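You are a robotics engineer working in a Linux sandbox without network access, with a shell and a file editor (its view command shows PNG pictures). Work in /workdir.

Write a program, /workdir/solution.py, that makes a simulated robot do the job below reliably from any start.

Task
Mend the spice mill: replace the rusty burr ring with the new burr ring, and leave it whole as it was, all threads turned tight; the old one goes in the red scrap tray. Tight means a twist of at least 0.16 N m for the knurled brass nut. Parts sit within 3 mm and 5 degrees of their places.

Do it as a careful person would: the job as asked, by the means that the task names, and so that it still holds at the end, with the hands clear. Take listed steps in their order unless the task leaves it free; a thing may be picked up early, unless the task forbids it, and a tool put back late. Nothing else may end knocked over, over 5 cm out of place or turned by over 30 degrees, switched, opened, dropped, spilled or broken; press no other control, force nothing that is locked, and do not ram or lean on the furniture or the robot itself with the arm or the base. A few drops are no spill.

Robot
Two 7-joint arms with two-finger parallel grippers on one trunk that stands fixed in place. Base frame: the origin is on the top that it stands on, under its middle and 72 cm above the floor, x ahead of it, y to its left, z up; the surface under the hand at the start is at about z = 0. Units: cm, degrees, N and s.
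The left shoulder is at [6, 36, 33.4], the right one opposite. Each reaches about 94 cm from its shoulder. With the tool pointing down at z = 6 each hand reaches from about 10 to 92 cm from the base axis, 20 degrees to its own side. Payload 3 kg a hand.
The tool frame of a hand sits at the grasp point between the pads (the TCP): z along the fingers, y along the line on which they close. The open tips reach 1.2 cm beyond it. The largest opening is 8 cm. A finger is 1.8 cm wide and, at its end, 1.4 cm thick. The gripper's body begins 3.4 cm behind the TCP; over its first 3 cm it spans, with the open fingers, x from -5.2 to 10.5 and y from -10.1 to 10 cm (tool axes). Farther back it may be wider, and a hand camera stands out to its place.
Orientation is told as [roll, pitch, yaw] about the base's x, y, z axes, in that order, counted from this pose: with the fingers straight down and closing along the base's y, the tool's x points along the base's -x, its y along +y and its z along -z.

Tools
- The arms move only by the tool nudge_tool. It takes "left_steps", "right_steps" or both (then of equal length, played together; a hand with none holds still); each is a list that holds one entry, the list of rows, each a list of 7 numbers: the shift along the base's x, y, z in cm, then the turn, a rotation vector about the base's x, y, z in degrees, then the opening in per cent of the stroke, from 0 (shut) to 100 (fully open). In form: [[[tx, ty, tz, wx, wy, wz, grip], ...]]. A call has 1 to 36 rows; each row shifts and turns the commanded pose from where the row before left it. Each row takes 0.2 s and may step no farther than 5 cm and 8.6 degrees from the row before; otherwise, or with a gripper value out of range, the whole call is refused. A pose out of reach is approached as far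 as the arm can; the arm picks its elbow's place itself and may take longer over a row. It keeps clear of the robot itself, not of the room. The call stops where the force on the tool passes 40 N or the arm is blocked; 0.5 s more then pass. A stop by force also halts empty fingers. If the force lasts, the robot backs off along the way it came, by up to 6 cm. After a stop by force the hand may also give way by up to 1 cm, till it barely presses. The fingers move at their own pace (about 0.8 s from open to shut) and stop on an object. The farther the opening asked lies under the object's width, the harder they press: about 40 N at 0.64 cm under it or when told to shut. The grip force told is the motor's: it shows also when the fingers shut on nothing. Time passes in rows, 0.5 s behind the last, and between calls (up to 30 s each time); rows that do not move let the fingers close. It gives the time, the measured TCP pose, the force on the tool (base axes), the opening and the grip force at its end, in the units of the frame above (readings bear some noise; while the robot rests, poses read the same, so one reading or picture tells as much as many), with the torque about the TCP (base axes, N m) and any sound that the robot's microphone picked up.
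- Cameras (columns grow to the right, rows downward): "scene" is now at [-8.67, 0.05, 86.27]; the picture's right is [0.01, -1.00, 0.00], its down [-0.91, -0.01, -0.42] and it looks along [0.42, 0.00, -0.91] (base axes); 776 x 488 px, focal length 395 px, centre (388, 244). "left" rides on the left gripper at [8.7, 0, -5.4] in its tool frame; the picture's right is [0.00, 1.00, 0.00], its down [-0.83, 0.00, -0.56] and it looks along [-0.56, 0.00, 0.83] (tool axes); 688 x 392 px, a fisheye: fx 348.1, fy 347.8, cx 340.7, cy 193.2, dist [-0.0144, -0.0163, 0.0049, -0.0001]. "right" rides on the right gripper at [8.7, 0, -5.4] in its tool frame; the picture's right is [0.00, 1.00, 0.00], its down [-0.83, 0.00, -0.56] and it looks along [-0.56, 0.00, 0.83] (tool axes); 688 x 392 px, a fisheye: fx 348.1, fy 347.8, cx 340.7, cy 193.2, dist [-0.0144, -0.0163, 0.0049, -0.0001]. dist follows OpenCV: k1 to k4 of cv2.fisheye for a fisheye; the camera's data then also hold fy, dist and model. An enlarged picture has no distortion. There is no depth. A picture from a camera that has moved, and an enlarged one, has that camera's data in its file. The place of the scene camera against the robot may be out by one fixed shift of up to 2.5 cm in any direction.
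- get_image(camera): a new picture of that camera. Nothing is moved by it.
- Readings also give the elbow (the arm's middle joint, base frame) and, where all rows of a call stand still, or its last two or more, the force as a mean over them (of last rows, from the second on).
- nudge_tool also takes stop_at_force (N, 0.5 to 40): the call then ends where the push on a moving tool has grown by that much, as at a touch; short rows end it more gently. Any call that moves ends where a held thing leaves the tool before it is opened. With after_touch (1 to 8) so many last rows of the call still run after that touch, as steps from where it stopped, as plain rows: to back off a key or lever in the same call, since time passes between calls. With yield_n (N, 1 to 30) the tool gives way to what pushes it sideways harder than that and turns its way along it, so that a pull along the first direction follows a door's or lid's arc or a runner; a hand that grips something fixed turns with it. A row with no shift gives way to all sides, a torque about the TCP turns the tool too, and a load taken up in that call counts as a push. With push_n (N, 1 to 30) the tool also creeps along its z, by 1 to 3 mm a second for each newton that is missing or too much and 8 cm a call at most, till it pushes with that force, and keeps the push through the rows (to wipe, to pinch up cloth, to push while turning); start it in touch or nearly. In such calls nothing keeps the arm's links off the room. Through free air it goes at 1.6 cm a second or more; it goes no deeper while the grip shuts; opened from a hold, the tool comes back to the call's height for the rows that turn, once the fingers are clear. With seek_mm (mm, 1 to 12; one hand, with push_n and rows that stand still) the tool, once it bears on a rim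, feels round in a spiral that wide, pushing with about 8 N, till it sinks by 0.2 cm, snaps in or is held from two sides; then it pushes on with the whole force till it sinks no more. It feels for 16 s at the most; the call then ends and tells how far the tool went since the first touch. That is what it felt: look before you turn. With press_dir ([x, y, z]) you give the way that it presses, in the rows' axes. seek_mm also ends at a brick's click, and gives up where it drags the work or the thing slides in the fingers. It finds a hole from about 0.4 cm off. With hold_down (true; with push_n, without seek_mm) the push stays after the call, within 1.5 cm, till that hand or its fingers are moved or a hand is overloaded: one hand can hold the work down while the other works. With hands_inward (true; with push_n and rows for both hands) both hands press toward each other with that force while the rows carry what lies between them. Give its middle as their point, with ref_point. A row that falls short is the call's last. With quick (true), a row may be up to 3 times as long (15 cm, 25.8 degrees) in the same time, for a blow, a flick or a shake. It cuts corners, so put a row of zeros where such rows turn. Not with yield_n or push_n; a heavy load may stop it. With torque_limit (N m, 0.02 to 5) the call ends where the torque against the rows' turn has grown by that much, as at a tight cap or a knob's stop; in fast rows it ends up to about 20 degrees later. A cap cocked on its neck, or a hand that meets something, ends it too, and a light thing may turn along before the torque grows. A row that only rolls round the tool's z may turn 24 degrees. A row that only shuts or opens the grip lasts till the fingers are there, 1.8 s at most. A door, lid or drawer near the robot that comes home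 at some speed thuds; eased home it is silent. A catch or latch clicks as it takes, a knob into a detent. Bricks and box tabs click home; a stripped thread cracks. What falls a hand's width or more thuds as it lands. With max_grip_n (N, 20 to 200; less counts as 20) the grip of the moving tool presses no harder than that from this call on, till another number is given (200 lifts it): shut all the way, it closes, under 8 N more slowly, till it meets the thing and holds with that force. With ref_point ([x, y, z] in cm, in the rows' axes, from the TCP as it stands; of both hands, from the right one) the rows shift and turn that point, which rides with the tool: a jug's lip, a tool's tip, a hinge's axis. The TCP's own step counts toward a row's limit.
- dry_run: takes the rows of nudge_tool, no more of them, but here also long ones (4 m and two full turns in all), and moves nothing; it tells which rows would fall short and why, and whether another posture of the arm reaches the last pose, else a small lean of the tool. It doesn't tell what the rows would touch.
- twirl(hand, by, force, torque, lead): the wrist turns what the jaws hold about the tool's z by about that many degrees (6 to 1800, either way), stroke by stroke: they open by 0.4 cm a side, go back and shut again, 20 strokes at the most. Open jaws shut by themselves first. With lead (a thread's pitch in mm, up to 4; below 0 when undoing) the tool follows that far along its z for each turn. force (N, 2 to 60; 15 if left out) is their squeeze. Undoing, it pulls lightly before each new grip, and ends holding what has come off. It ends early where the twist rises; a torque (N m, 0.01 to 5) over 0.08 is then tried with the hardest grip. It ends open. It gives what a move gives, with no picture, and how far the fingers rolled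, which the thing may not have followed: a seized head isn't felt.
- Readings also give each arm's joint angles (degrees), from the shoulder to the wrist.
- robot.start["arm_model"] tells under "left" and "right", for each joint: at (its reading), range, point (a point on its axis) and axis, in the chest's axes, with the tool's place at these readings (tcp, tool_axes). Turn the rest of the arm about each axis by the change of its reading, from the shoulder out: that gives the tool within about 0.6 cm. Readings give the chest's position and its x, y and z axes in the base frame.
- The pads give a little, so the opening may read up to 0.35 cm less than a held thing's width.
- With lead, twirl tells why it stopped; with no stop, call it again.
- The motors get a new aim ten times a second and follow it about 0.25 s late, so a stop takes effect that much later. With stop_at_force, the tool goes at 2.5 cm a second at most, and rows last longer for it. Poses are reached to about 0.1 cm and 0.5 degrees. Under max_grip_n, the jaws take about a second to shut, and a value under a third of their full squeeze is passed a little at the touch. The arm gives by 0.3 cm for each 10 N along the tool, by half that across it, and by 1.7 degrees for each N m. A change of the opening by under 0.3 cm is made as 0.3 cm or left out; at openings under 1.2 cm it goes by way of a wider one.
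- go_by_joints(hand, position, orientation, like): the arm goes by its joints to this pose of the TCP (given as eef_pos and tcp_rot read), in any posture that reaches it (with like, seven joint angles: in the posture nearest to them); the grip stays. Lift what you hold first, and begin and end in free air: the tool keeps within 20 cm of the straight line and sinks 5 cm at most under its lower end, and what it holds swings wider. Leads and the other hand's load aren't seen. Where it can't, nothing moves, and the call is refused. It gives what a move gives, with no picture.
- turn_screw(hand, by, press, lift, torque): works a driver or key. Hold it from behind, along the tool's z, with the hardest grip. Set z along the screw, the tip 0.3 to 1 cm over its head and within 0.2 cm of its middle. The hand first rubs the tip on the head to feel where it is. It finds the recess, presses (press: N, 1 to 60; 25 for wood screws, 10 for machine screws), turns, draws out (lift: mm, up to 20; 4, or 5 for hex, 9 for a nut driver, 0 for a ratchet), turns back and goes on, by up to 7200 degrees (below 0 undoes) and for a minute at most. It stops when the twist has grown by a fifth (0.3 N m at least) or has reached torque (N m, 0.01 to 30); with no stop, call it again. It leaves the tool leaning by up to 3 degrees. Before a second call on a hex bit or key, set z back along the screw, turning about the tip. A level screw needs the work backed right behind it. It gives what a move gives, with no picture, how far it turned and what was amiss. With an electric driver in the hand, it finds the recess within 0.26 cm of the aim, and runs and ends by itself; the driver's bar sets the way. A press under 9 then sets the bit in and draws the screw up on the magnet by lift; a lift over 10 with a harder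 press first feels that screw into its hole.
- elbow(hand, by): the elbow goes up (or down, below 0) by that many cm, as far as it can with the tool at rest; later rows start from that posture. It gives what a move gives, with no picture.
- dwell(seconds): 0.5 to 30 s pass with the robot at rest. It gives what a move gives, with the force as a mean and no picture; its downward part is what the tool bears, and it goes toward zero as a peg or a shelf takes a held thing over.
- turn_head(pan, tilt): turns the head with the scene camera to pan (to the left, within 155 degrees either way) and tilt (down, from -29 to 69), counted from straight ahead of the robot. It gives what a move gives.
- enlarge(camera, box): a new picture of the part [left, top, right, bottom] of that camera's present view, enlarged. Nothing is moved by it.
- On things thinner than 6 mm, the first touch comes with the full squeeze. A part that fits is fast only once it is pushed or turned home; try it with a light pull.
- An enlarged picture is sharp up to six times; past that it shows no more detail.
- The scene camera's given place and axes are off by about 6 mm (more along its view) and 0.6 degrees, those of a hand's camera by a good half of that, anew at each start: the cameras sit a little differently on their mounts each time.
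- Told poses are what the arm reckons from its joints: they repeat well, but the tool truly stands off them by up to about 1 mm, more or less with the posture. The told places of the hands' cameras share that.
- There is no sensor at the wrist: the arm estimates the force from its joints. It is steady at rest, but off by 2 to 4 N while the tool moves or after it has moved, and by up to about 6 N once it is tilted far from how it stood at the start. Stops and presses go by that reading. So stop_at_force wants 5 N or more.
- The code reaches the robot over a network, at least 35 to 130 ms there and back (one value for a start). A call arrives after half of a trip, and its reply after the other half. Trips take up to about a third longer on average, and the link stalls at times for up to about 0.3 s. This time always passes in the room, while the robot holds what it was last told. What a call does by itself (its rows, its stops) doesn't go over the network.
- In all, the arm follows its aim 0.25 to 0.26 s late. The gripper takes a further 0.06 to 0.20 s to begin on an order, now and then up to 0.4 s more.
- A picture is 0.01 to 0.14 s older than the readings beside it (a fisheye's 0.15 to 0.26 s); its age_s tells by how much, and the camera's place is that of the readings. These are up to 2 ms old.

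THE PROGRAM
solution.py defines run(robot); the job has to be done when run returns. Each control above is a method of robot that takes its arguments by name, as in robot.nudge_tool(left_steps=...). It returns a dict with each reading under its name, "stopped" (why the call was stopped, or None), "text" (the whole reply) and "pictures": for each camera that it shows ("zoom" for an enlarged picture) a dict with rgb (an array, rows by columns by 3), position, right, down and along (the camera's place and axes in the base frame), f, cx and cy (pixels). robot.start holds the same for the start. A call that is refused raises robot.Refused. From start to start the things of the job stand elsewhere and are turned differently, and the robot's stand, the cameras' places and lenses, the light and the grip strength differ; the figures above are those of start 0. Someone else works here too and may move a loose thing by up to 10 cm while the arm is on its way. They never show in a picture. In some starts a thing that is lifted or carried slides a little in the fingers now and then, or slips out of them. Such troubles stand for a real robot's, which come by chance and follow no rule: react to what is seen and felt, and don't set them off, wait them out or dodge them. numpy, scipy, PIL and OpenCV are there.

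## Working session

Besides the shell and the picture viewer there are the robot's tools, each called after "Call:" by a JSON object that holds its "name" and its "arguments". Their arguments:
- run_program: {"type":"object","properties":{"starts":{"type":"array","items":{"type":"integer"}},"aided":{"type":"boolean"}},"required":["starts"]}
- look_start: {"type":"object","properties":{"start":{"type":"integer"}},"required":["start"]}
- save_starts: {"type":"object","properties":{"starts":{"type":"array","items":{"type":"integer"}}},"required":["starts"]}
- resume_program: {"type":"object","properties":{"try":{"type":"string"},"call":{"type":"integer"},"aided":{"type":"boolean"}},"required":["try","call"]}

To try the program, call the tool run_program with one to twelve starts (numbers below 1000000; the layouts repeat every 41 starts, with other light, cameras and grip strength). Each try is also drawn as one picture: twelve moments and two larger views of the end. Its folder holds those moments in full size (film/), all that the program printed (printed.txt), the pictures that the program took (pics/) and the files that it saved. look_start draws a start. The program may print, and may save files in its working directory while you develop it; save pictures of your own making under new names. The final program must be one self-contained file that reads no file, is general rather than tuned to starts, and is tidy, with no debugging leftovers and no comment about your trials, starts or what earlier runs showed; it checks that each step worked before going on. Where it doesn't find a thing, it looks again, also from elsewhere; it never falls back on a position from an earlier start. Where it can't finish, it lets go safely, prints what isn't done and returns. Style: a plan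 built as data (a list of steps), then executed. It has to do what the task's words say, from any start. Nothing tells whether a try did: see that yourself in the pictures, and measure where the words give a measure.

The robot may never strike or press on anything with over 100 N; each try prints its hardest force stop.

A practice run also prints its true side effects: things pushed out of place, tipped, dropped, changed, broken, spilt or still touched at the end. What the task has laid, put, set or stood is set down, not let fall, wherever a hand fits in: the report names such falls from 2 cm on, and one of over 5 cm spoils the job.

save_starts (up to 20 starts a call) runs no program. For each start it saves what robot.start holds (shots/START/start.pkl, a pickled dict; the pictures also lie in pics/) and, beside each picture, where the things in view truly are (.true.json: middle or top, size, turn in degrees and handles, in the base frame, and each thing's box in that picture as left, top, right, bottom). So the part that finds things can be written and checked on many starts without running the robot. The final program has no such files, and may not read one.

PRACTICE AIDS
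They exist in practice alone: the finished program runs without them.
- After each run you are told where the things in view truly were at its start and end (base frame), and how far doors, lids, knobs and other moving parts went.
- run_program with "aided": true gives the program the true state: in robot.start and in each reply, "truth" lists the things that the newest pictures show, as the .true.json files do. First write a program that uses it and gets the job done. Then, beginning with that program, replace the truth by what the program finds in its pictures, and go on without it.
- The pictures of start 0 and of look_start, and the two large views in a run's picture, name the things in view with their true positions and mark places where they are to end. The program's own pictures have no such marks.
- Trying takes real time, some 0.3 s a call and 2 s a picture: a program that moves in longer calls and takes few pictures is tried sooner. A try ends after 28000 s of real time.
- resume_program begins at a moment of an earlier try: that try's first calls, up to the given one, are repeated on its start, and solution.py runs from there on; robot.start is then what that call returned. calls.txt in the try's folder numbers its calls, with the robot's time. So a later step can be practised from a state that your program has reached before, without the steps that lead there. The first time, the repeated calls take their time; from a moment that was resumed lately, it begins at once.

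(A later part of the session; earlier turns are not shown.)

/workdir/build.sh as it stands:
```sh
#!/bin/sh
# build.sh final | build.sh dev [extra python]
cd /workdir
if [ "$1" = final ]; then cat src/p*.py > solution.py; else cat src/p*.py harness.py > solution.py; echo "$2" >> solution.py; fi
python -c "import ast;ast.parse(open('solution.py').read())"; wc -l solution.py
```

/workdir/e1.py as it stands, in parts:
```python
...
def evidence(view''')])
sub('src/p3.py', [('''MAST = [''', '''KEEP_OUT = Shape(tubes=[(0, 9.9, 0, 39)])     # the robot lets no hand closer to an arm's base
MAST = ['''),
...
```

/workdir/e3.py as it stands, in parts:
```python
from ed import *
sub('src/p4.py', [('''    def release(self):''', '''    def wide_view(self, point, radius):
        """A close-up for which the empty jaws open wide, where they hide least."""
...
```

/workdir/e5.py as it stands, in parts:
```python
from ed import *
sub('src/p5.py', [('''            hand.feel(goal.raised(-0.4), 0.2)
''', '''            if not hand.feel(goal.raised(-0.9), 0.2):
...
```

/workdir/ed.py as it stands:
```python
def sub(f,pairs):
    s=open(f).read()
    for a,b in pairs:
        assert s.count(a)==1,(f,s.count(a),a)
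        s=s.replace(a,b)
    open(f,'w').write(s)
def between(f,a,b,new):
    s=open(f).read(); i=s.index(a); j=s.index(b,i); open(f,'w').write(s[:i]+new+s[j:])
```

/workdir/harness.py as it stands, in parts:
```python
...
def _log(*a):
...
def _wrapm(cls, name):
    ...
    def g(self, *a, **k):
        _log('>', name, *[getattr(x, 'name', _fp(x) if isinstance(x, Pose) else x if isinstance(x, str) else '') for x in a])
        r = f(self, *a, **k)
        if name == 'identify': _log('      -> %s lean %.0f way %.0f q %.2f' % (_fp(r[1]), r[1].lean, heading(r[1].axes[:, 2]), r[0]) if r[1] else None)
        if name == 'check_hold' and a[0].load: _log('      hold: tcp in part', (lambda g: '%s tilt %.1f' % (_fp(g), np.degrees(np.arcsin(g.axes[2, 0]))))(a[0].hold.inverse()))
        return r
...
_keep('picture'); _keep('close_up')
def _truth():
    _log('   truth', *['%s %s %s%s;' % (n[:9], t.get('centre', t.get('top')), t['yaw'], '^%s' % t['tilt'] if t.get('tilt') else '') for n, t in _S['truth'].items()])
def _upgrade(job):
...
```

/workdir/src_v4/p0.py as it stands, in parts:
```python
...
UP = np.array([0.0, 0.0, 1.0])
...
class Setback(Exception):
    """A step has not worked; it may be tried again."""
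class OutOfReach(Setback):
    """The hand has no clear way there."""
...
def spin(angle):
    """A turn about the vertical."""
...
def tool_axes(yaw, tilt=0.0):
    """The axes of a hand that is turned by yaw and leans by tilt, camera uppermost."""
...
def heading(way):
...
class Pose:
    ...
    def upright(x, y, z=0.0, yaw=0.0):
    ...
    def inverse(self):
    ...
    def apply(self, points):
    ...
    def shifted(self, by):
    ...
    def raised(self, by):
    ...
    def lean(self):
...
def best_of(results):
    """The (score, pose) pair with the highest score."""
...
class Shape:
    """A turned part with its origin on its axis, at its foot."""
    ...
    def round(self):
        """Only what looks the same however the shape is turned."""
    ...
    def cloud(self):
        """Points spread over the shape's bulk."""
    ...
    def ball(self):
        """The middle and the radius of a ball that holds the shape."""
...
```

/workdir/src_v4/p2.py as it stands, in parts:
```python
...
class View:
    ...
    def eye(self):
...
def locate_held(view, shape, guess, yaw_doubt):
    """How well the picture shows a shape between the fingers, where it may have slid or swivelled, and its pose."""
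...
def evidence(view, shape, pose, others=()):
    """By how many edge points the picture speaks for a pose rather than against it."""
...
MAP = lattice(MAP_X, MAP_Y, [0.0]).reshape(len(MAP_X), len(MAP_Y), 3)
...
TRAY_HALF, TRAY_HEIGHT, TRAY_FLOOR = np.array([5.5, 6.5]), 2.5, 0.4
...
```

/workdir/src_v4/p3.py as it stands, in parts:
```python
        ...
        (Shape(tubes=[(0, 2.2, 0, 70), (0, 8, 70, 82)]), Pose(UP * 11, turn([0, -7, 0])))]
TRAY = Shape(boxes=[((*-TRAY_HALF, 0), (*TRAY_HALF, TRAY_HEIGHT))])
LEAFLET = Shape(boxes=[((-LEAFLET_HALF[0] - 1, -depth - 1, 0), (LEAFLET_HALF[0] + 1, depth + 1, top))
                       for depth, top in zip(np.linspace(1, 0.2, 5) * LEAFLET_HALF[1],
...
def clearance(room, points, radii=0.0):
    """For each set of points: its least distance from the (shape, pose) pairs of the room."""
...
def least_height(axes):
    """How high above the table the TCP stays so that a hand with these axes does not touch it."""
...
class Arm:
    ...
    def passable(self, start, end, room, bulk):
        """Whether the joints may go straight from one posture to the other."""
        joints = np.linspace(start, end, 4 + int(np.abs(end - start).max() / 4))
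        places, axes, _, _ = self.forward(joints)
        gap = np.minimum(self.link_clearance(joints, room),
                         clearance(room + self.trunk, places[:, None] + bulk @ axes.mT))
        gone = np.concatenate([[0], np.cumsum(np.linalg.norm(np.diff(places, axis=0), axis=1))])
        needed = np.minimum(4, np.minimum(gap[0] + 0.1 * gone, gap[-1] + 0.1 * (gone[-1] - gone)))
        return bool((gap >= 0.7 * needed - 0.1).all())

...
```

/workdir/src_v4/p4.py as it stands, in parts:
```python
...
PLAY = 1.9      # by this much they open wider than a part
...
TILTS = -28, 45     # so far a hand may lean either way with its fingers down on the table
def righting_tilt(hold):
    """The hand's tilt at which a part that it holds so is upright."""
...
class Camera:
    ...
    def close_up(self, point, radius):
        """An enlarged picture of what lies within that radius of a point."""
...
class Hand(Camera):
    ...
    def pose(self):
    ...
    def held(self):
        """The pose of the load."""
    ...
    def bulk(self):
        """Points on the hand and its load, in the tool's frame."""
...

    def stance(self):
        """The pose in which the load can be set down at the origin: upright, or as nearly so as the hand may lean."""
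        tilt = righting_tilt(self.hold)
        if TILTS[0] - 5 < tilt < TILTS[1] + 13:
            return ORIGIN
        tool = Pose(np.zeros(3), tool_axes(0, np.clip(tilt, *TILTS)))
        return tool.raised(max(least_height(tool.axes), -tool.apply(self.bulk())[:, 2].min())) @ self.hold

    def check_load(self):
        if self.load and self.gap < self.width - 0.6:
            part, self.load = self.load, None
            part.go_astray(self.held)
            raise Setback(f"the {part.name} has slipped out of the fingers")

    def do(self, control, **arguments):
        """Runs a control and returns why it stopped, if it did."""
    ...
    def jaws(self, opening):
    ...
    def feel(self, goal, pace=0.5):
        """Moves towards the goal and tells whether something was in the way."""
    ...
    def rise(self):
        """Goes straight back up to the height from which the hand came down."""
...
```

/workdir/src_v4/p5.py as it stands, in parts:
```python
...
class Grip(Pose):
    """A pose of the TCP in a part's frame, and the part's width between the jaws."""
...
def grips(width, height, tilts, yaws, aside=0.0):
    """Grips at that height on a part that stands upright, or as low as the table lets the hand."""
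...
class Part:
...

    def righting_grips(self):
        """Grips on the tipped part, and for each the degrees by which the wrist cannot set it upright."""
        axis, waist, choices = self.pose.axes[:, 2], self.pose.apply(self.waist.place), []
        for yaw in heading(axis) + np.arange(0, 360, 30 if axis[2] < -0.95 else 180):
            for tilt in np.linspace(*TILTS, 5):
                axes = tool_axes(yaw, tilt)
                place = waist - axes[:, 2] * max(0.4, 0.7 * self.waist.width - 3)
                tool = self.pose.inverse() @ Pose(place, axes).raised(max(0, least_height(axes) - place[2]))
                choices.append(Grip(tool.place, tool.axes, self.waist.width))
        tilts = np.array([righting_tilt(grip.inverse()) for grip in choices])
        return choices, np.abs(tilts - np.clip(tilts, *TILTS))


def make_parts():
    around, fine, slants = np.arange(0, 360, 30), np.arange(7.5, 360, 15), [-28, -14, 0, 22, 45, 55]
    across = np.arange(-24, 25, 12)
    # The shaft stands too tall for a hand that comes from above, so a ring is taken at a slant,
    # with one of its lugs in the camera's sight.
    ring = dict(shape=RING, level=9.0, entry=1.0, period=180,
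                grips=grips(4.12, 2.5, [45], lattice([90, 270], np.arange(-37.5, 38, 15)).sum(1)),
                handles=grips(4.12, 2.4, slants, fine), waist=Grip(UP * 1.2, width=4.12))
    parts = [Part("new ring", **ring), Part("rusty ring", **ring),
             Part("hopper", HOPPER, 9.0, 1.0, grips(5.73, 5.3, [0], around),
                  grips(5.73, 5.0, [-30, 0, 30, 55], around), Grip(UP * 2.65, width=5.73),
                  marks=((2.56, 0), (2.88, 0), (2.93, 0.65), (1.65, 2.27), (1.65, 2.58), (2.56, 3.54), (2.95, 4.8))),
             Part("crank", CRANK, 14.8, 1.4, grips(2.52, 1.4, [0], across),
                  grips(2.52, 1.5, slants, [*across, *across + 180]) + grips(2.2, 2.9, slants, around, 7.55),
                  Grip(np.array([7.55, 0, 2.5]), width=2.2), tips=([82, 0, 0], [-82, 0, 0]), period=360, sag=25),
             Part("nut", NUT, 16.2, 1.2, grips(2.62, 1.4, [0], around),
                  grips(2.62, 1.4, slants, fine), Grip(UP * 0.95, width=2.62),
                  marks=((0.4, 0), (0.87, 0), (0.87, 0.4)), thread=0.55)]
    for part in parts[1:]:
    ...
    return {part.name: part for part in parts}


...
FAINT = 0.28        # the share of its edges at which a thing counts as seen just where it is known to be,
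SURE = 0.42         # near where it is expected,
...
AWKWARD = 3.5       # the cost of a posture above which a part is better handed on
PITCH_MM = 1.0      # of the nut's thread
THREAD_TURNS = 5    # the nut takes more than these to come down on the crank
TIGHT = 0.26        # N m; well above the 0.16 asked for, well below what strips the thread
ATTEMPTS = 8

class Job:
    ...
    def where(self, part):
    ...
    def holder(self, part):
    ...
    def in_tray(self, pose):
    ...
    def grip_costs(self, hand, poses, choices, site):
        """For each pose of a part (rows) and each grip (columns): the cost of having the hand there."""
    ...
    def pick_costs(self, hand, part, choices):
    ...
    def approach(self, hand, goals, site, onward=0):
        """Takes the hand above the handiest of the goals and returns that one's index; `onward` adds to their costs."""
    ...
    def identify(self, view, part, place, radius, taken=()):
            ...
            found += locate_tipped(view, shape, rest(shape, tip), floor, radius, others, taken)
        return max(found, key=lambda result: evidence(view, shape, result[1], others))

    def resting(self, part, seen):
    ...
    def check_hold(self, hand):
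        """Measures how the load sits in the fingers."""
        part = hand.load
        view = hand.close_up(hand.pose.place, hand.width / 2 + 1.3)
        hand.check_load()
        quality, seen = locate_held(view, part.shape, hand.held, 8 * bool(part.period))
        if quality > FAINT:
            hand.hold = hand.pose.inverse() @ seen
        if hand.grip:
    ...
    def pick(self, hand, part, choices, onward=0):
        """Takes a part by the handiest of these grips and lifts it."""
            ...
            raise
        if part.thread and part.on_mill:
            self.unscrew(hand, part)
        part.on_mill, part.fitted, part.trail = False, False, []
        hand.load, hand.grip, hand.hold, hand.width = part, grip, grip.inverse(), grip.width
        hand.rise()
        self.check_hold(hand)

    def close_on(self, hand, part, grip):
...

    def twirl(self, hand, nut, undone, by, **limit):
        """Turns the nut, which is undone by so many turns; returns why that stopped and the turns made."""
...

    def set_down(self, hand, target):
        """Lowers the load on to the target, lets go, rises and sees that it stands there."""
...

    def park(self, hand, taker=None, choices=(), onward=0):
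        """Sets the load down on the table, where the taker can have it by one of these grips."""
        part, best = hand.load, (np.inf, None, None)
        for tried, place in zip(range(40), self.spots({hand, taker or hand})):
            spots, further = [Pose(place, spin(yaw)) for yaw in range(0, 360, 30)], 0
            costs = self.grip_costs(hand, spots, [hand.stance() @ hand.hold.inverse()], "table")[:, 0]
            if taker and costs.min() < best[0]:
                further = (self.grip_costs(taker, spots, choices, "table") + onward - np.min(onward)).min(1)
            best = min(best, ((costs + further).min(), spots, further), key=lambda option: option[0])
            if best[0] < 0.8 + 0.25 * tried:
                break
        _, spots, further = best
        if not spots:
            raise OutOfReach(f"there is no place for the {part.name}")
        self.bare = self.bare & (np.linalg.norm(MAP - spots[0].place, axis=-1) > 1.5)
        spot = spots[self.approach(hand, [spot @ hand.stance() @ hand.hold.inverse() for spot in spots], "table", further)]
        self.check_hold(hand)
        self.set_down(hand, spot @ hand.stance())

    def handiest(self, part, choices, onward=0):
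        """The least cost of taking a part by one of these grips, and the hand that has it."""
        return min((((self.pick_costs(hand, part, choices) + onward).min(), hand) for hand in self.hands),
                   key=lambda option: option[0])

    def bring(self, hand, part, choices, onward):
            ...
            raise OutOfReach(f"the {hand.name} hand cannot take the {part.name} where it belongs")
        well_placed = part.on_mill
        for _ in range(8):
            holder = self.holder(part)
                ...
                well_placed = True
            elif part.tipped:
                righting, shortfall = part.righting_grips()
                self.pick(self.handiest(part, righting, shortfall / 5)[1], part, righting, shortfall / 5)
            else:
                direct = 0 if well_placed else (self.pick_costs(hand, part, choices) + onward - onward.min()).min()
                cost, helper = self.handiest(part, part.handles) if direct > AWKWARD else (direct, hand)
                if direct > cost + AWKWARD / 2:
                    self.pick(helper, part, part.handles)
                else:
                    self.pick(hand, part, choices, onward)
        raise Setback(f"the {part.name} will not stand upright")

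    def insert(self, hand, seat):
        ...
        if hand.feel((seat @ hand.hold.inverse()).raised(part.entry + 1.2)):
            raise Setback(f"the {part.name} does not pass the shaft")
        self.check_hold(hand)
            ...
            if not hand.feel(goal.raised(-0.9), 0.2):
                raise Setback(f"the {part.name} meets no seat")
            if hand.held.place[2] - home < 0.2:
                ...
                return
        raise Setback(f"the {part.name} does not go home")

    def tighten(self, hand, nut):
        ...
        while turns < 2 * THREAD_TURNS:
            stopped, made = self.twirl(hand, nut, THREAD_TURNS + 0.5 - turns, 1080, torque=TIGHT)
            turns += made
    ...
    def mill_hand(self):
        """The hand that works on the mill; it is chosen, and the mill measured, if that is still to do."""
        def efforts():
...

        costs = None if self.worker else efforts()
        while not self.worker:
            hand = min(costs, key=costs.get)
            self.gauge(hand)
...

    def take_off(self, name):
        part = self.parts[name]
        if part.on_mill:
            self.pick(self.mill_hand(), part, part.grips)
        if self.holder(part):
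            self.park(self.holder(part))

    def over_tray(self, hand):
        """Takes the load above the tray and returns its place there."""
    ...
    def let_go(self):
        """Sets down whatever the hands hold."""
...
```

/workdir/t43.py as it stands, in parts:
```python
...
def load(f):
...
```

```bash
cd /workdir && cat > e6.py <<'EOF'
from ed import *
sub('src/p3.py', [
('''TRAY = Shape(boxes=[((*-TRAY_HALF, 0), (*TRAY_HALF, TRAY_HEIGHT))])
''','''TRAY = Shape(boxes=[((*middle - half, 0), (*middle + half, TRAY_HEIGHT))
                    for way in np.eye(2) for half in [TRAY_HALF * (1 - way) + 0.3 * way]
                    for middle in (TRAY_HALF - half, half - TRAY_HALF)])
'''),
('''        return bool((gap >= 0.7 * needed - 0.1).all())''',
 '''        return bool((gap >= needed - 0.3 * np.abs(needed) - 0.1).all())'''),
])
between('src/p4.py', '    def stance(self):', '    def check_load(self):', '''    def stance(self):
        """How the hand, facing ahead, can set its load down at the origin: upright, or as nearly so as it may lean."""
        tilt = righting_tilt(self.hold)
        if TILTS[0] - 5 < tilt < TILTS[1] + 13:
            tool = Pose(np.zeros(3), spin(-self.hold.inverse().yaw) @ self.hold.axes.T)
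        else:
            tool = Pose(np.zeros(3), tool_axes(0, np.clip(tilt, *TILTS)))
        height = max(least_height(tool.axes), -tool.apply(self.bulk())[:, 2].min())
        x, y, _ = (tool @ self.hold).apply(self.load.shape.ball()[0])
        return tool.shifted([-x, -y, height]) @ self.hold

''')
between('src/p5.py', '    def righting_grips(self):', '\n\ndef make_parts', '''    def righting_grips(self, pose):
        """Grips on the part as it lies so, and costs that grow as the wrist falls short of setting it upright."""
        axis, waist, choices = pose.axes[:, 2], pose.apply(self.waist.place), []
        for yaw in heading(axis) + np.arange(0, 360, 30 if axis[2] < -0.95 else 180):
            for tilt in np.linspace(*TILTS, 5):
                axes = tool_axes(yaw, tilt)
                place = waist - axes[:, 2] * max(0.4, 0.7 * self.waist.width - 3)
                tool = pose.inverse() @ Pose(place, axes).raised(max(0, least_height(axes) - place[2]))
                choices.append(Grip(tool.place, tool.axes, self.waist.width))
        tilts = np.array([righting_tilt(grip.inverse()) for grip in choices])
        return choices, np.abs(tilts - np.clip(tilts, *TILTS)) / 5
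''')
sub('src/p5.py', [
('ATTEMPTS = 8', 'ATTEMPTS = 12'),
('''        return max(found, key=lambda result: evidence(view, shape, result[1], others))
''','''        found = [(quality, pose) for quality, pose in found
                 if pose and np.mean(clearance(others, pose.apply(shape.cloud())[:, None]) > 0) > 0.9]
        return max(found, key=lambda result: evidence(view, shape, result[1], others), default=(0.0, None))
'''),
('''        view = hand.close_up(hand.pose.place, hand.width / 2 + 1.3)
        hand.check_load()
        quality, seen = locate_held(view, part.shape, hand.held, 8 * bool(part.period))
        if quality > FAINT:
''','''        (middle, radius), quality, seen = part.shape.ball(), 0.0, None
        for frame in ((hand.pose.place, hand.width / 2 + 1.3), (hand.held.apply(middle), radius + 2)):
            if quality < SURE:
                view = hand.close_up(*frame)
                hand.check_load()
                quality, seen = best_of([(quality, seen), locate_held(view, part.shape, hand.held, 8 * bool(part.period))])
        if quality > FAINT:
'''),
('''        if part.thread and part.on_mill:
            self.unscrew(hand, part)
        part.on_mill, part.fitted, part.trail = False, False, []
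        hand.load, hand.grip, hand.hold, hand.width = part, grip, grip.inverse(), grip.width
        hand.rise()
        self.check_hold(hand)
''','''        askew = part.on_mill and not part.fitted
        if part.thread and part.on_mill:
            self.unscrew(hand, part)
        part.on_mill, part.fitted, part.trail = False, False, []
        hand.load, hand.grip, hand.hold, hand.width = part, None if askew else grip, grip.inverse(), grip.width
        hand.rise()
        self.check_hold(hand)

    def fetch(self, part):
        """Takes a part from the table with the hand that suits, so as to stand it upright somewhere else."""
        choices, onward = part.righting_grips(part.pose) if part.tipped else (part.handles, 0)
        self.pick(self.handiest(part, choices, onward)[1], part, choices, onward)
'''),
('''            elif part.tipped:
                righting, shortfall = part.righting_grips()
                self.pick(self.handiest(part, righting, shortfall / 5)[1], part, righting, shortfall / 5)
            else:
                direct = 0 if well_placed else (self.pick_costs(hand, part, choices) + onward - onward.min()).min()
                cost, helper = self.handiest(part, part.handles) if direct > AWKWARD else (direct, hand)
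                if direct > cost + AWKWARD / 2:
                    self.pick(helper, part, part.handles)
                else:
                    self.pick(hand, part, choices, onward)
''','''            elif part.tipped or not (well_placed or stands_well()):
                self.fetch(part)
            else:
                self.pick(hand, part, choices, onward)
'''),
('''        well_placed = part.on_mill
''','''
        def stands_well():
            cost = (self.pick_costs(hand, part, choices) + onward - onward.min()).min()
            return cost <= AWKWARD or cost <= self.handiest(part, part.handles)[0] + AWKWARD / 2

        well_placed = part.on_mill
'''),
('''            self.pick(self.mill_hand(), part, part.grips)
        if self.holder(part):
            self.park(self.holder(part))
''','''            self.pick(self.mill_hand(), part, part.grips)
        elif not self.holder(part) and (part.trail or part.tipped or self.in_tray(part.pose)):
            self.fetch(part)
        self.let_go()
'''),
('''    def take_off(self, name):
''','''    def take_off(self, name):
        """Stands a part of the mill on a free place of the table, also if it has dropped on the way."""
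'''),
('''        costs = None if self.worker else efforts()
        while not self.worker:
''','''        if self.worker:
            return self.worker
        self.let_go()
        costs = efforts()
        while not self.worker:
'''),
('''        raise Setback(f"the {part.name} does not go home")
''','''        hand.grip = self.worker = None      # both the load and the mill are to be measured anew
        raise Setback(f"the {part.name} does not go home")
'''),
])
between('src/p5.py', '    def twirl(self, hand', '    def set_down(', '''    def twirl(self, hand, nut, by, **limit):
        """Turns the nut and follows its height; returns why that stopped and the turns made."""
        # The fingertips stay well above the crank, which they would drag round.
        hand.jaws(nut.waist.width + PLAY)
        hand.feel(Pose(self.where(nut).place + UP * 1.6, tool_axes(hand.pose.yaw)))
        stopped = hand.do("twirl", hand=hand.name, by=by, force=20, lead=np.sign(by) * 10 * PITCH, **limit)
        turns = max(abs(self.link.readings["fingers rolled"]) / 360, 0.3)
        nut.pose = Pose(UP * np.clip(nut.pose.place[2] - np.sign(by) * turns * PITCH, nut.level, nut.level + nut.thread))
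        return stopped, turns

    def unscrew(self, hand, nut):
        """Turns the nut off, gently near the thread's end where it may jam, till a light pull lifts it."""
        while nut.fitted:
            left = THREAD_TURNS - (nut.pose.place[2] - nut.level) / PITCH
            stopped, turns = self.twirl(hand, nut, -360 * min(3, left))
            nut.fitted = left - turns > 0.5 and "come off" not in stopped
        for _ in range(3 * THREAD_TURNS):
            hand.jaws(0)
            if not hand.feel(hand.pose.raised(1.5), 0.15):
                return
            self.twirl(hand, nut, -240, torque=0.08)
        raise Setback("the nut does not come off")

''')
between('src/p5.py', '    def park(self, hand', '    def handiest(', '''    def park(self, hand, taker=None, choices=(), onward=0):
        """Sets the load down on the table, where the taker can have it by one of these grips."""
        part, stance, best = hand.load, hand.stance(), (np.inf, None, None)
        rests = stance if stance.lean > 45 else Pose.upright(*stance.place[:2], 0, stance.yaw)
        if rests.lean > 45:
            taker, (choices, onward) = hand, part.righting_grips(rests)
        for tried, place in zip(range(40), self.spots({hand, taker or hand})):
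            spots, further = [Pose(place, spin(yaw)) for yaw in range(0, 360, 30)], 0
            costs = self.grip_costs(hand, spots, [stance @ hand.hold.inverse()], "table")[:, 0]
            if taker and costs.min() < best[0]:
                further = self.grip_costs(taker, [spot @ rests for spot in spots], choices, "table")
                further = (further + onward - np.min(onward)).min(1)
            best = min(best, ((costs + further).min(), spots, further), key=lambda option: option[0])
            if best[0] < 0.8 + 0.25 * tried:
                break
        _, spots, further = best
        if not spots:
            raise OutOfReach(f"there is no place for the {part.name}")
        self.bare = self.bare & (np.linalg.norm(MAP - spots[0].place, axis=-1) > 1.5)
        spot = spots[self.approach(hand, [spot @ stance @ hand.hold.inverse() for spot in spots], "table", further)]
        self.check_hold(hand)
        self.set_down(hand, spot @ hand.stance())

''')
sub('src/p5.py', [
('''PITCH_MM = 1.0      # of the nut's thread''','''PITCH = 0.1         # of the nut's thread'''),
('''self.twirl(hand, nut, THREAD_TURNS + 0.5 - turns, 1080, torque=TIGHT)''','''self.twirl(hand, nut, 1080, torque=TIGHT)'''),
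])
EOF
python e6.py && grep -n 'PITCH\|righting_grips\|let_go' src/p5.py; cat t43.py; cat mock2.sh; W=170 ./lg.sh 034_start126 3 3 | grep -v 'enlarge\|get_image\|dwell\|evidence\|fit ('
```

```text
59:    def righting_grips(self, pose):
101:PITCH = 0.1         # of the nut's thread
414:        choices, onward = part.righting_grips(part.pose) if part.tipped else (part.handles, 0)
451:        stopped = hand.do("twirl", hand=hand.name, by=by, force=20, lead=np.sign(by) * 10 * PITCH, **limit)
453:        nut.pose = Pose(UP * np.clip(nut.pose.place[2] - np.sign(by) * turns * PITCH, nut.level, nut.level + nut.thread))
459:            left = THREAD_TURNS - (nut.pose.place[2] - nut.level) / PITCH
503:            taker, (choices, onward) = hand, part.righting_grips(rests)
622:        self.let_go()
639:        self.let_go()
709:    def let_go(self):
731:    ("set down what is held", Job.let_go),
from t29 import *
from multiprocessing import Pool
run='025_start153'; V=views(run)
def load(f):
    job=snap(f'runs/{run}/{f}')[0]; old,job.parts=job.parts,make_parts()
    for n,p in job.parts.items():
        for k in ('pose','on_mill','fitted','astray','trail'): setattr(p,k,getattr(old[n],k))
    for h in job.hands: h.arm=Arm(job.link.readings,h.name)
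    return job
A,B=load('tipped.pkl'),load('inverted.pkl')
T={'nut':((21.9,1.2,1.3),90,-60),'new ring':((21.2,-10.3,2.0),90,60),'hopper':((33.2,-26.1,2.9),90,0),'inv':((12.7,-1.8,1.1),180,0),'unut':((19,-4.8,1),0,0),'uring':((40.8,-12.9,1.1),0,0),'uhop':((37.1,-25.9,2.7),0,0),'crank':((34.2,-6.1,1.9),0,0)}
N={'inv':'new ring','unut':'nut','uring':'new ring','uhop':'hopper'}
cases=[(A,k,n,15) for k0,n in ((15,'new ring'),(16,'hopper'),(17,'crank'),(18,'nut')) for k in (k0,k0+4,k0+8)]+[(B,k,'inv',15) for k in (35,39,43)]
cases+=[(A,4,'nut',3.5),(A,27,'nut',3.5),(A,28,'nut',3.5),(A,9,'new ring',4.7),(A,30,'new ring',4.7),(A,14,'hopper',5.9),(B,34,'inv',4.7),(A,0,'unut',3.5),(A,5,'uring',4.7),(A,10,'uhop',5.9)]
def one(i):
    job,k,n,r=cases[i]; w=toview(run,k,V); part=job.parts[N.get(n,n)]; c,lean,way=T[n]; c=np.array(c)
    if n[0]=='u': job=load('step7.pkl'); part=job.parts[N[n]]
    t=time.process_time(); q,p=job.identify(w,part,c+np.array([2,-1,0])*r/5,r)
    return '%2d %-5s %-8s q %.2f'%(k,V[k]['cam'],n,q)+(' err %.2f lean %3.0f/%3d way %4.0f/%d'%(np.linalg.norm((p.apply(part.shape.ball()[0])-c)[:2]),p.lean,lean,heading(p.axes[:,2]),way) if p else '')+' %.0fs'%(time.process_time()-t)
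if __name__=="__main__":
  with Pool(2) as pool: print('\n'.join(pool.map(one,range(len(cases)),1)))
#!/bin/bash
# mock2.sh layouts...
export OMP_NUM_THREADS=1; A=(); B=(); i=0
for s in "$@"; do if ((i++%2)); then B+=($s); else A+=($s); fi; done
python mock.py ${A[@]} > /tmp/mA.txt 2>&1 & python mock.py ${B[@]} > /tmp/mB.txt 2>&1; wait; cat /tmp/mA.txt /tmp/mB.txt | uniq -c | sed 's/^ *1 //'
== 3 unscrew the nut calls 36
 truth green spi [38.4, -19.2, 8.6] -99.0; new burr [30.1, -8.3, 1.1] 53.0; brass hop [38.4, -19.2, 11.7] -99.0; steel cra [37.8, -22.9, 16.7] -99.0; knurled b [38.4, -19
> pick left nut 
 #37 t59 cpu3.5 nudge l [38.1, -19.04, 24.94] [0.0, 0.0, 130.6] F [-0.1, -1.7, -1.1] gap 4.51 
 #38 t60 go_by l [38.43, -19.22, 27.58] [0.0, 0.1, 140.8] F [-0.9, -0.4, -0.2] gap 4.51 q [55 19 5 102 -2 59 -158] d5 
 locate (38.40 -19.24 0.00|-99.3^0.0) r3 -> (38.42 -19.24 0.01|-99.3^0.0) q 0.71
 #41 t67 nudge l {'stop_at_force': 7.0} [38.39, -19.22, 18.46] [0.0, 0.1, 140.7] F [0.7, -0.2, 0.7] gap 4.51 
 match 0.84
 #44 t69 nudge l {'stop_at_force': 7.0} [38.43, -19.27, 17.62] [0.0, 0.1, 140.7] F [0.9, -1.5, 0.9] gap 4.51 
 #45 t70 nudge l [38.42, -19.28, 17.61] [0.0, 0.1, 140.7] F [0.9, -1.4, 1.0] gap 2.63 
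 #46 t72 nudge l [38.42, -19.28, 17.61] [0.0, 0.1, 140.7] F [0.9, -1.5, 0.8] gap 4.54 
 #47 t72 nudge l {'stop_at_force': 7.0} [38.43, -19.28, 17.75] [0.0, 0.1, 140.7] F [-1.2, -2.5, 1.1] gap 4.54 
keys ['stopped', 'text', 'time', 'chest position', 'chest axes', 'head pan, tilt', 'fingers rolled', 'strokes', 'truth', 'pictures']
 #48 t140 twirl l {'by': -1080} [38.41, -19.25, 17.97] [0.0, 0.4, 70.8] F [1.2, 1.1, 0.2] gap 4.17 fingers rolled: -1010.0 | strokes: 6
 #49 t141 nudge l [38.41, -19.25, 17.97] [0.0, 0.3, 70.8] F [1.1, 1.1, 0.1] gap 4.56 
 #50 t142 nudge l {'stop_at_force': 7.0} [38.4, -19.23, 18.12] [0.0, 0.4, 70.8] F [-0.9, 0.6, 1.4] gap 4.56 
 #51 t216 twirl l {'by': -790.0000000000001} [38.41, -19.25, 18.29] [0.3, -0.5, -39.3] F [-0.1, 1.3, -1.0] gap 4.06 fingers rolled: -790.0 | strokes: 6
 #52 t217 nudge l [38.41, -19.25, 18.29] [0.3, -0.5, -39.2] F [-0.1, 1.4, -0.9] gap 4.56 
 #53 t218 nudge l {'stop_at_force': 7.0} [38.42, -19.25, 18.28] [0.1, 0.0, -39.2] F [-0.3, 1.3, 0.7] gap 4.56 
 #54 t242 twirl l {'by': -240} [38.43, -19.21, 18.37] [0.1, 0.0, 20.7] F [-1.3, -1.1, 0.3] gap 4.06 fingers rolled: -240.0 | strokes: 3
 #55 t243 nudge l [38.43, -19.21, 18.37] [0.1, 0.0, 20.7] F [-1.5, -0.9, 0.3] gap 2.55 
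 #56 t244 nudge l {'stop_at_force': 7.0} [38.43, -19.21, 18.37] [0.1, 0.0, 20.6] F [-1.5, -0.8, 0.3] gap 2.55 stopped in row 3 (left hand): the force on the tool changed 
 #57 t245 nudge l [38.42, -19.21, 18.37] [0.1, 0.0, 20.7] F [-1.4, -1.0, 0.3] gap 4.54 
 #58 t246 nudge l {'stop_at_force': 7.0} [38.42, -19.21, 18.37] [0.1, 0.0, 20.7] F [-1.4, -1.0, 0.4] gap 4.54 
 #59 t280 twirl l {'by': -240} [38.43, -19.21, 18.44] [0.1, 0.2, -99.3] F [0.2, -0.6, 0.4] gap 4.06 fingers rolled: -240.0 | strokes: 3
 #60 t281 nudge l [38.41, -19.2, 18.44] [0.1, 0.2, -99.4] F [-0.9, 0.3, 0.9] gap 2.55 
 #61 t283 nudge l {'stop_at_force': 7.0} [38.42, -19.19, 18.44] [0.1, 0.2, -99.3] F [0.5, -0.2, 1.0] gap 2.55 stopped in row 4 (left hand): the force on the tool changed 
 #62 t284 nudge l [38.42, -19.19, 18.44] [0.1, 0.2, -99.3] F [0.4, -0.3, 1.0] gap 4.54 
 #63 t284 nudge l {'stop_at_force': 7.0} [38.4, -19.25, 18.36] [0.1, 0.2, -99.4] F [-1.2, -1.3, 0.3] gap 4.54 
 #64 t318 twirl l {'by': -240} [38.46, -19.25, 18.37] [-0.2, 0.3, -37.3] F [0.2, -1.0, 1.2] gap 4.03 fingers rolled: -240.0 | strokes: 5
 #65 t320 nudge l [38.46, -19.25, 18.37] [-0.2, 0.3, -37.3] F [0.3, -1.0, 1.2] gap 2.69 
 #66 t322 nudge l {'stop_at_force': 7.0} [38.5, -19.25, 20.02] [-0.2, 0.3, -37.3] F [0.8, -0.9, -1.4] gap 2.69 
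 #67 t324 nudge l [38.47, -19.23, 27.55] [-0.2, 0.3, -37.3] F [-0.8, 0.2, -1.5] gap 2.69 
> check_hold left
 locate_held (38.47 -19.26 26.14|82.7^0.4) -> (38.42 -19.23 25.96|82.7^0.4) q 0.80
 hold: tcp in part (-0.02 -0.05 1.58|-120.0^0.0) tilt 0.0
> park left
 #70 t328 go_by l [22.02, -26.08, 17.53] [-0.1, -0.1, -119.8] F [0.3, 1.9, 0.2] gap 2.69 q [55 28 22 106 -14 48 -36] d1 
 #71 t329 go_by l [21.97, -26.07, 11.57] [0.0, -0.1, -119.7] F [-2.1, 2.1, -1.2] gap 2.69 q [57 34 20 106 -16 42 -34] d1 
> check_hold left
 locate_held (22.02 -26.00 10.00|0.3^0.1) -> (22.01 -26.01 10.00|0.3^0.1) q 0.79
 hold: tcp in part (-0.02 -0.04 1.58|-120.0^0.0) tilt 0.0
> set_down left (22.00 -26.00 0.00|-0.0^0.0)
 #74 t335 nudge l {'stop_at_force': 7.0} [21.94, -26.08, 2.62] [0.3, 0.0, -120.2] F [-0.7, -0.7, 1.3] gap 2.69 
 #75 t337 nudge l {'stop_at_force': 7.0} [22.07, -26.02, 1.61] [-0.1, 0.0, -120.2] F [-2.0, 0.5, 5.4] gap 2.69 
 #76 t338 nudge l [22.07, -26.03, 1.61] [-0.2, 0.0, -120.2] F [-1.5, -1.1, 1.4] gap 4.48 
 #77 t340 nudge l [22.06, -25.95, 11.19] [-0.2, 0.0, -120.2] F [-0.7, 0.0, -0.4] gap 4.48 
 locate (22.00 -26.00 0.00|-0.0^0.0) r3 -> (22.05 -26.01 -0.12|-0.0^0.0) q 0.83
```

```bash
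cd /workdir && cat > e7.py <<'EOF'
from ed import *
sub('src/p5.py', [
('''        hand.feel(Pose(self.where(nut).place + UP * 1.6, tool_axes(hand.pose.yaw)))
''','''        hand.feel(Pose(self.mill.place + UP * (nut.pose.place[2] + 1.6), tool_axes(hand.pose.yaw)))
'''),
('''        hand.grip = self.worker = None      # both the load and the mill are to be measured anew
        raise Setback(f"the {part.name} does not go home")
''','''        raise self.misfit(hand, "does not go home")

    def misfit(self, hand, how):
        """A setback after which the load is taken afresh and the mill measured anew."""
        hand.grip = self.worker = None
        return Setback(f"the {hand.load.name} {how}")
'''),
('''            raise Setback(f"the {part.name} does not pass the shaft")''','''            raise self.misfit(hand, "does not pass the shaft")'''),
('''                raise Setback(f"the {part.name} meets no seat")''','''                raise self.misfit(hand, "meets no seat")'''),
])
EOF
python e7.py; cat mock.py | head -80
```

```text
exec(open('dev.py').read())
import traceback
class R:
    class Refused(Exception): pass
    def __init__(s,d):
        s.start=d; s.r={k:v for k,v in d.items()}; s.A={h:Arm(d,h) for h in('left','right')}; s.width=0; s.n=0; s.log=[]
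    def put(s,h,q):
        T=s.A[h].tool(q); s.r[h+'_joint angles']=q; s.r[h+'_eef_pos']=T.place; s.r[h+'_tcp_rot']=Rotation.from_matrix(T.axes@TOOL_DOWN).as_euler('xyz',degrees=True); s.r['stopped']=None; return s.r
    def go_by_joints(s,hand,position,orientation,like):
        s.n+=1; q,e=s.A[hand].solve(np.array([position]),RPY(orientation)[None],np.array([like],float),10,0); return s.put(hand,q[0])
    def nudge_tool(s,left_steps=None,right_steps=None,**k):
        h='left' if left_steps else 'right'; rows=np.array((left_steps or right_steps)[0]); T=toolof(s.r,h)
        assert np.linalg.norm(rows[0,:3])<5 and np.linalg.norm(rows[0,3:6])<8.6
        q,e=s.A[h].solve((T.place+rows[:,:3].sum(0))[None],(turn(rows[:,3:6].sum(0))@T.axes)[None],np.array([s.r[h+'_joint angles']],float),15,0)
        if not e[0]: s.log.append('SHORT')
        s.r[h+'_finger_gap']=max(rows[-1,6]*.08,s.width if rows[-1,6]==0 else 0); return s.put(h,q[0])
    def twirl(s,by,**k): return dict(s.r,stopped='come off torque asked for',**{'fingers rolled':2200})
Camera.picture=lambda s:None; Camera.close_up=lambda s,*a:None
locate=lambda v,sh,p,*a,**k:(1.,p); fit=lambda v,sh,p,*a,**k:(p,NOM); match=lambda *a:1.
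_pick=Job.pick
def pick(s,hand,part,choices,*a,**k):
    s.link.robot.width=choices[0].width; _pick(s,hand,part,choices,*a,**k); g=hand.hold.inverse(); s.link.robot.log.append('%s:%s%s'%(hand.name[0],part.name[:3],('%d'%np.degrees(np.arcsin(g.axes[2,0]))) if 'ring' in part.name else ''))
Job.pick=pick; Job.hunt=lambda s,n,last,*a:last
_sd=Job.set_down
def sd(s,hand,t): s.link.robot.log.append('(%d,%d)'%tuple(t.place[:2])); _sd(s,hand,t)
Job.set_down=sd
_ap=Job.approach
def ap(s,hand,goals,site,onward=0):
    b=_ap(s,hand,goals,site,onward); c=s.landings(hand,[goals[b]],site)[0][0]
    if c>3: s.link.robot.log.append('[%s %.0f]'%(site[:4],c))
    return b
Job.approach=ap
def survey_of(L):
    for f in sorted(glob.glob('runs/0[2-9]*_start*/step1.pkl'),reverse=True):
        if int(f.split('start')[1].split('/')[0])%41==L:
            for g in (f,f.replace('step1','step2')):
                try: j=snap(g)[0]
                except Exception: continue
                if j.mill and j.tray: return j,views(f.split('/')[1])[5]['truth']
def make(s):
    d=pickle.load(open(f'shots/{s}/start.pkl','rb')); j,T=survey_of(s); r=R(d); job=Job(r)
    job.walls=[(WALL,p) for _,p in j.walls]; job.bare=j.bare; job.leaflet=j.leaflet
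    job.mill,job.tray=P(T['green spice mill']),P(T['scrap']); job.parts['new ring'].pose=P(T['new burr ring'])
    for h in job.hands: h.swing(h.home); h.home[0]=h.arm.bearing(job.mill.place)
    return job,r
def trial(s,edit=None):
    t0=time.time(); job,r=make(s)
    if edit: edit(job)
    ok=all(attempt(job,*st) for st in PLAN[2:])
    print(s,'OK' if ok else 'FAIL',' '.join(r.log),'swings',r.n,'%.0fs'%(time.time()-t0),flush=True)
if __name__=='__main__':
    for s in map(int,sys.argv[1:]):
        try: trial(s)
        except Exception: print(s,traceback.format_exc()[-700:])
```

```bash
cd /workdir && time OMP_NUM_THREADS=1 python t43.py
```

```text
15 left  new ring q 0.66 err 0.44 lean  90/ 90 way   60/60 14s
19 right new ring q 0.68 err 0.66 lean  90/ 90 way   60/60 15s
23 scene new ring q 0.65 err 1.32 lean  90/ 90 way   60/60 16s
16 left  hopper   q 0.68 err 0.60 lean  90/ 90 way   -1/0 15s
20 right hopper   q 0.59 err 0.46 lean  90/ 90 way   -1/0 15s
24 scene hopper   q 0.65 err 1.54 lean  90/ 90 way   -1/0 15s
17 left  crank    q 0.74 err 0.49 lean   0/  0 way    0/0 27s
21 right crank    q 0.75 err 0.70 lean   0/  0 way    0/0 26s
25 scene crank    q 0.75 err 1.24 lean   0/  0 way    0/0 27s
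18 left  nut      q 0.60 err 0.44 lean  90/ 90 way  131/-60 13s
22 right nut      q 0.76 err 0.61 lean  90/ 90 way  -60/-60 13s
26 scene nut      q 0.55 err 1.49 lean  90/ 90 way   37/-60 14s
35 left  inv      q 0.68 err 0.54 lean 180/180 way    0/0 15s
39 right inv      q 0.74 err 0.72 lean 180/180 way    0/0 15s
43 scene inv      q 0.71 err 1.26 lean 180/180 way    0/0 14s
 4 left  nut      q 0.83 err 0.20 lean  90/ 90 way  -60/-60 7s
27 right nut      q 0.64 err 0.10 lean  90/ 90 way  -59/-60 7s
28 right nut      q 0.77 err 0.27 lean  90/ 90 way  -61/-60 7s
 9 left  new ring q 0.71 err 0.06 lean  90/ 90 way   60/60 14s
30 left  new ring q 0.58 err 0.05 lean  90/ 90 way   58/60 14s
14 left  hopper   q 0.78 err 0.06 lean  90/ 90 way   -1/0 14s
34 left  inv      q 0.79 err 0.14 lean 180/180 way    0/0 14s
 0 left  unut     q 0.82 err 0.07 lean   0/  0 way    0/0 7s
 5 left  uring    q 0.85 err 0.03 lean   0/  0 way    0/0 14s
10 left  uhop     q 0.90 err 0.05 lean   0/  0 way    0/0 14s
real	3m11.978s
user	6m6.224s
sys	0m0.933s
```

```bash
cd /workdir && grep -q 'locate_held' mock.py || sed -i 's/^locate=lambda v,sh,p,\*a,\*\*k:(1.,p);/locate_held=locate=lambda v,sh,p,*a,**k:(1.,p);/' mock.py; time ./mock2.sh 0 1 2 3 4 5 6 7 8 9 10 11
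```

```text
     12 put the new ring in the mill: the new ring meets no seat
0 FAIL r:nut (34,1) r:cra (41,15) r:hop (58,-26) r:rus45 (38,-31) r:new45 (22,-1) r:new45 (19,1) r:new45 (34,-11) r:new45 (31,-8) r:new45 (37,-11) r:new44 (16,1) r:new45 (25,-2) r:new44 (40,-14) r:new44 (43,-14) r:new45 (58,-44) r:new44 (28,28) r:new45 swings 169 85s
     12 put the new ring in the mill: the new ring meets no seat
2 FAIL l:nut (43,-20) l:cra (32,-20) l:hop (22,1) l:rus45 (42,-38) l:new44 (22,-29) l:new45 (25,-29) l:new44 (37,-14) l:new44 (37,-26) l:new44 (28,-32) l:new45 (28,-35) l:new45 (22,-38) l:new44 (22,-41) l:new44 (49,-26) l:new44 [tabl 3] (13,16) l:new45 [tabl 4] (28,-44) l:new45 swings 161 91s
     12 put the new ring in the mill: the new ring meets no seat
4 FAIL l:nut (28,-2) l:cra (19,-9) l:hop (40,-14) l:rus44 (22,4) r:rus45 (48,-48) l:new45 (25,7) l:new45 (19,0) l:new45 (16,1) l:new45 (13,-2) l:new45 (28,7) l:new45 (37,-5) l:new45 (19,10) l:new45 (13,7) l:new45 (22,13) l:new44 (25,16) l:new45 (40,34) l:new45 swings 173 96s
     12 put the new ring in the mill: the new ring meets no seat
6 FAIL l:nut (22,-23) l:cra (36,-18) l:hop (13,-14) l:rus45 (52,-31) l:new44 (31,-29) l:new45 (31,-26) l:new45 (28,-32) l:new44 (25,-32) l:new44 (19,10) l:new45 (25,13) l:new45 (43,-23) l:new45 (22,-35) l:new44 (16,10) l:new45 (34,-35) l:new45 (37,-32) l:new45 swings 148 81s
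     12 put the new ring in the mill: the new ring meets no seat
8 FAIL l:nut (34,4) l:cra (46,16) l:hop (61,13) l:rus45 (22,1) r:rus45 (34,-42) [new  3] l:new-27 (46,31) l:new44 (19,0) l:new45 (16,-2) l:new45 (49,31) l:new45 (55,28) l:new45 (58,28) l:new44 (43,28) l:new45 (25,4) l:new44 (61,31) l:new45 (25,7) l:new45 (52,37) l:new44 (64,31) l:new45 swings 174 109s
     12 put the new ring in the mill: the new ring meets no seat
10 FAIL l:nut (31,4) l:cra (45,15) l:hop (61,13) l:rus45 (19,1) r:rus55 (27,-53) l:new-13 (46,31) l:new44 (19,-2) l:new44 (49,31) l:new45 (52,28) l:new44 (55,28) l:new45 (43,28) l:new45 (58,31) l:new45 (61,31) l:new45 (22,4) l:new45 (52,37) l:new45 (46,40) l:new45 (64,28) l:new45 swings 189 116s
     12 put the new ring in the mill: the new ring meets no seat
1 FAIL r:nut (34,-2) r:cra (46,-14) r:hop (34,25) r:rus44 (14,-12) [new  3] r:new45 (61,-14) r:new44 (46,-29) r:new45 (43,-29) r:new44 (61,-17) r:new45 (52,-29) r:new45 (58,-23) r:new45 (58,-26) r:new45 (52,-32) r:new45 (58,-11) r:new45 (46,-38) r:new45 (49,-38) r:new45 (61,-29) r:new44 swings 184 95s
     12 put the new ring in the mill: the new ring meets no seat
3 FAIL l:nut (22,-26) l:cra (16,-14) l:hop (31,-29) l:rus45 (19,0) r:rus22 (57,-42) l:new45 (28,-5) l:new45 (25,-5) l:new45 (31,-8) l:new45 (19,-2) l:new45 (16,-5) l:new45 (13,-5) l:new44 (34,-8) l:new45 (25,-14) l:new44 (16,4) l:new45 (13,4) l:new45 [tabl 3] (25,-17) l:new45 swings 177 96s
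     12 put the new ring in the mill: the new ring meets no seat
5 FAIL r:nut (37,4) r:cra (43,-9) r:hop (37,19) r:rus44 (21,-12) r:new45 (46,-23) r:new45 (49,-23) r:new45 (58,-17) r:new45 (55,-17) r:new44 (43,-26) r:new45 (52,-26) r:new44 (61,-14) r:new45 (43,-29) r:new45 (55,-26) r:new44 (46,-32) r:new45 (46,-35) r:new45 (61,-23) r:new45 swings 166 86s
     12 put the new ring in the mill: the new ring meets no seat
7 FAIL l:nut (43,-20) l:cra (34,-26) l:hop (19,-11) l:rus45 (44,-40) l:new0 (31,-35) l:new45 (52,-20) l:new45 (13,7) l:new44 (22,-35) l:new45 (16,10) l:new45 (52,-23) l:new44 (19,13) l:new45 (22,-38) l:new44 [tabl 3] (16,-2) [new  3] l:new45 [tabl 3] (28,10) [new  3] l:new45 (49,-26) l:new45 (25,-41) l:new45 swings 164 98s
     12 put the new ring in the mill: the new ring meets no seat
9 FAIL r:nut (34,7) r:cra (34,-8) r:hop (55,-14) r:rus45 (17,-7) r:new45 (25,16) r:new44 (25,19) r:new44 (22,13) r:new45 (19,13) r:new45 (22,22) r:new44 (16,16) r:new45 (13,16) r:new44 (46,-29) r:new44 (49,-29) r:new44 (43,-26) r:new45 (25,7) r:new44 swings 192 92s
     12 put the new ring in the mill: the new ring meets no seat
11 FAIL r:nut (40,-14) r:cra (54,-17) r:hop (34,-2) r:rus45 (12,-16) r:new22 (46,-29) r:new44 (43,-29) r:new45 (19,22) r:new45 (19,25) r:new45 (22,28) r:new45 (49,-32) r:new45 (49,-35) r:new45 (46,-38) r:new44 (46,-41) r:new44 (40,-26) r:new45 (43,-44) r:new44 (55,-38) r:new45 swings 156 83s
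real	9m37.720s
user	18m13.623s
sys	0m0.889s
```

```bash
cd /workdir && sed -i 's/^_sd=Job.set_down/Job.insert=lambda s,hand,seat:hand.feel(seat@hand.hold.inverse())\n_sd=Job.set_down/' mock.py; time ./mock2.sh 0 1 2 3 
```

```text
0 OK r:nut (34,1) r:cra (41,15) r:hop (58,-26) r:rus45 (38,-31) r:new45 r:hop r:cra r:nut swings 43 17s
2 OK l:nut (43,-20) l:cra (32,-20) l:hop (22,1) l:rus45 (42,-38) l:new44 l:hop l:cra l:nut swings 45 15s
1 OK r:nut (34,-2) r:cra (46,-14) r:hop (34,25) r:rus44 (14,-12) [new  3] r:new45 (61,-14) r:new44 r:hop r:cra r:nut swings 50 21s
3 OK l:nut (22,-26) l:cra (16,-14) l:hop (31,-29) l:rus45 (19,0) r:rus22 (57,-42) l:new45 l:hop l:cra l:nut swings 51 27s
real	0m49.102s
user	1m16.596s
sys	0m0.353s
```

```bash
cd /workdir && python - <<'EOF'
from ed import *
sub('harness.py', [("""        if name == 'check_hold' and a[0].load: _log(""", """        if name == 'check_hold' and a[0].load: _log("""),
("""        r = f(self, *a, **k)
        if name == 'identify'""", """        try: r = f(self, *a, **k)
        finally:
            if name == 'check_hold' and a[0].load and not a[0].grip in a[0].load.grips: _truth(a[0].load.name)
        if name == 'identify'"""),
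("""def _truth():
    _log('   truth', *['%s %s %s%s;' % (n[:9], t.get('centre', t.get('top')), t['yaw'], '^%s' % t['tilt'] if t.get('tilt') else '') for n, t in _S['truth'].items()])""",
"""def _truth(only=''):
    _log('   truth', *['%s %s %s%s;' % (n[:9], t.get('centre', t.get('top')), t['yaw'], '^%s' % t['tilt'] if t.get('tilt') else '') for n, t in _S['truth'].items() if all(w in n for w in only.split())])""")])
EOF
cp runs/036_start139/step9.pkl r139_9.pkl; ./build.sh dev "RESUME='/workdir/r139_9.pkl'"
```

```text
1923 solution.py
```

Call:
{"name": "resume_program", "arguments": {"try": "036_start139", "call": 503, "aided": true}}

```text
start 139: the program ran to its end; ended at 1532 s after 80 calls; force stops 0; side effects: none; picture: runs/037_start139/film.png
truly, at the start (base frame, cm): green spice mill middle [31.5, -20.8, 8.6], turned 2.0 degrees; new burr ring middle [30.7, -37.4, 1.1], turned 49.0 degrees; brass hopper middle [31.5, -20.8, 11.7], turned 2.0 degrees; steel crank middle [35.2, -20.6, 16.7], turned 2.0 degrees; knurled brass nut middle [31.5, -20.8, 17.1], turned 2.0 degrees; rusty burr ring middle [31.5, -20.8, 10.1], turned 2.0 degrees; scrap top [45.0, -47.3, 0.4], turned -57.0 degrees; leaflet middle [48.7, -6.9, 13.3], turned -41.0 degrees; red scrap tray middle [45.0, -47.3, 1.3], turned -57.0 degrees
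truly, at the end (base frame, cm): green spice mill middle [31.6, -20.7, 8.6], turned 18.0 degrees; new burr ring middle [31.6, -20.7, 10.1], turned 19.0 degrees; brass hopper middle [31.5, -20.7, 11.7], turned 9.0 degrees; steel crank middle [45.0, -22.9, 1.2], turned 131.0 degrees; knurled brass nut middle [16.0, -10.9, 1.0], turned 130.0 degrees; rusty burr ring middle [45.2, -47.7, 1.5], turned -152.0 degrees; scrap top [45.0, -47.3, 0.4], turned -57.0 degrees; leaflet middle [48.8, -6.9, 13.3], turned -41.0 degrees
put the crank back: the left arm was stopped: it falls short
put the crank back: the left arm was stopped: it falls short
put the crank back: the left arm was stopped: it falls short
put the crank back: the left arm was stopped: it falls short
put the crank back: the left arm was stopped: it falls short
put the crank back: the left arm was stopped: it falls short
put the crank back: the left arm was stopped: it falls short
put the crank back: the left arm was stopped: it falls short
put the crank back: the left arm was stopped: it falls short
put the crank back: the left arm was stopped: it falls short
put the crank back: the left arm was stopped: it falls short
put the crank back: the left arm was stopped: it falls short
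NOT DONE at put the crank back
take the hands away: the left arm was stopped: it falls short
take the hands away: the left arm was stopped: it falls short
take the hands away: the left arm was stopped: it falls short
take the hands away: the left arm was stopped: it falls short
take the hands away: the left arm was stopped: it falls short
take the hands away: the left arm was stopped: it falls short
take the hands away: the left arm was stopped: it falls short
take the hands away: the left arm was stopped: it falls short
take the hands away: the left arm was stopped: it falls short
take the hands away: the left arm was stopped: it falls short
take the hands away: the left arm was stopped: it falls short
take the hands away: the left arm was stopped: it falls short
Not done: put the crank back; screw the nut on tight; take the hands away
```

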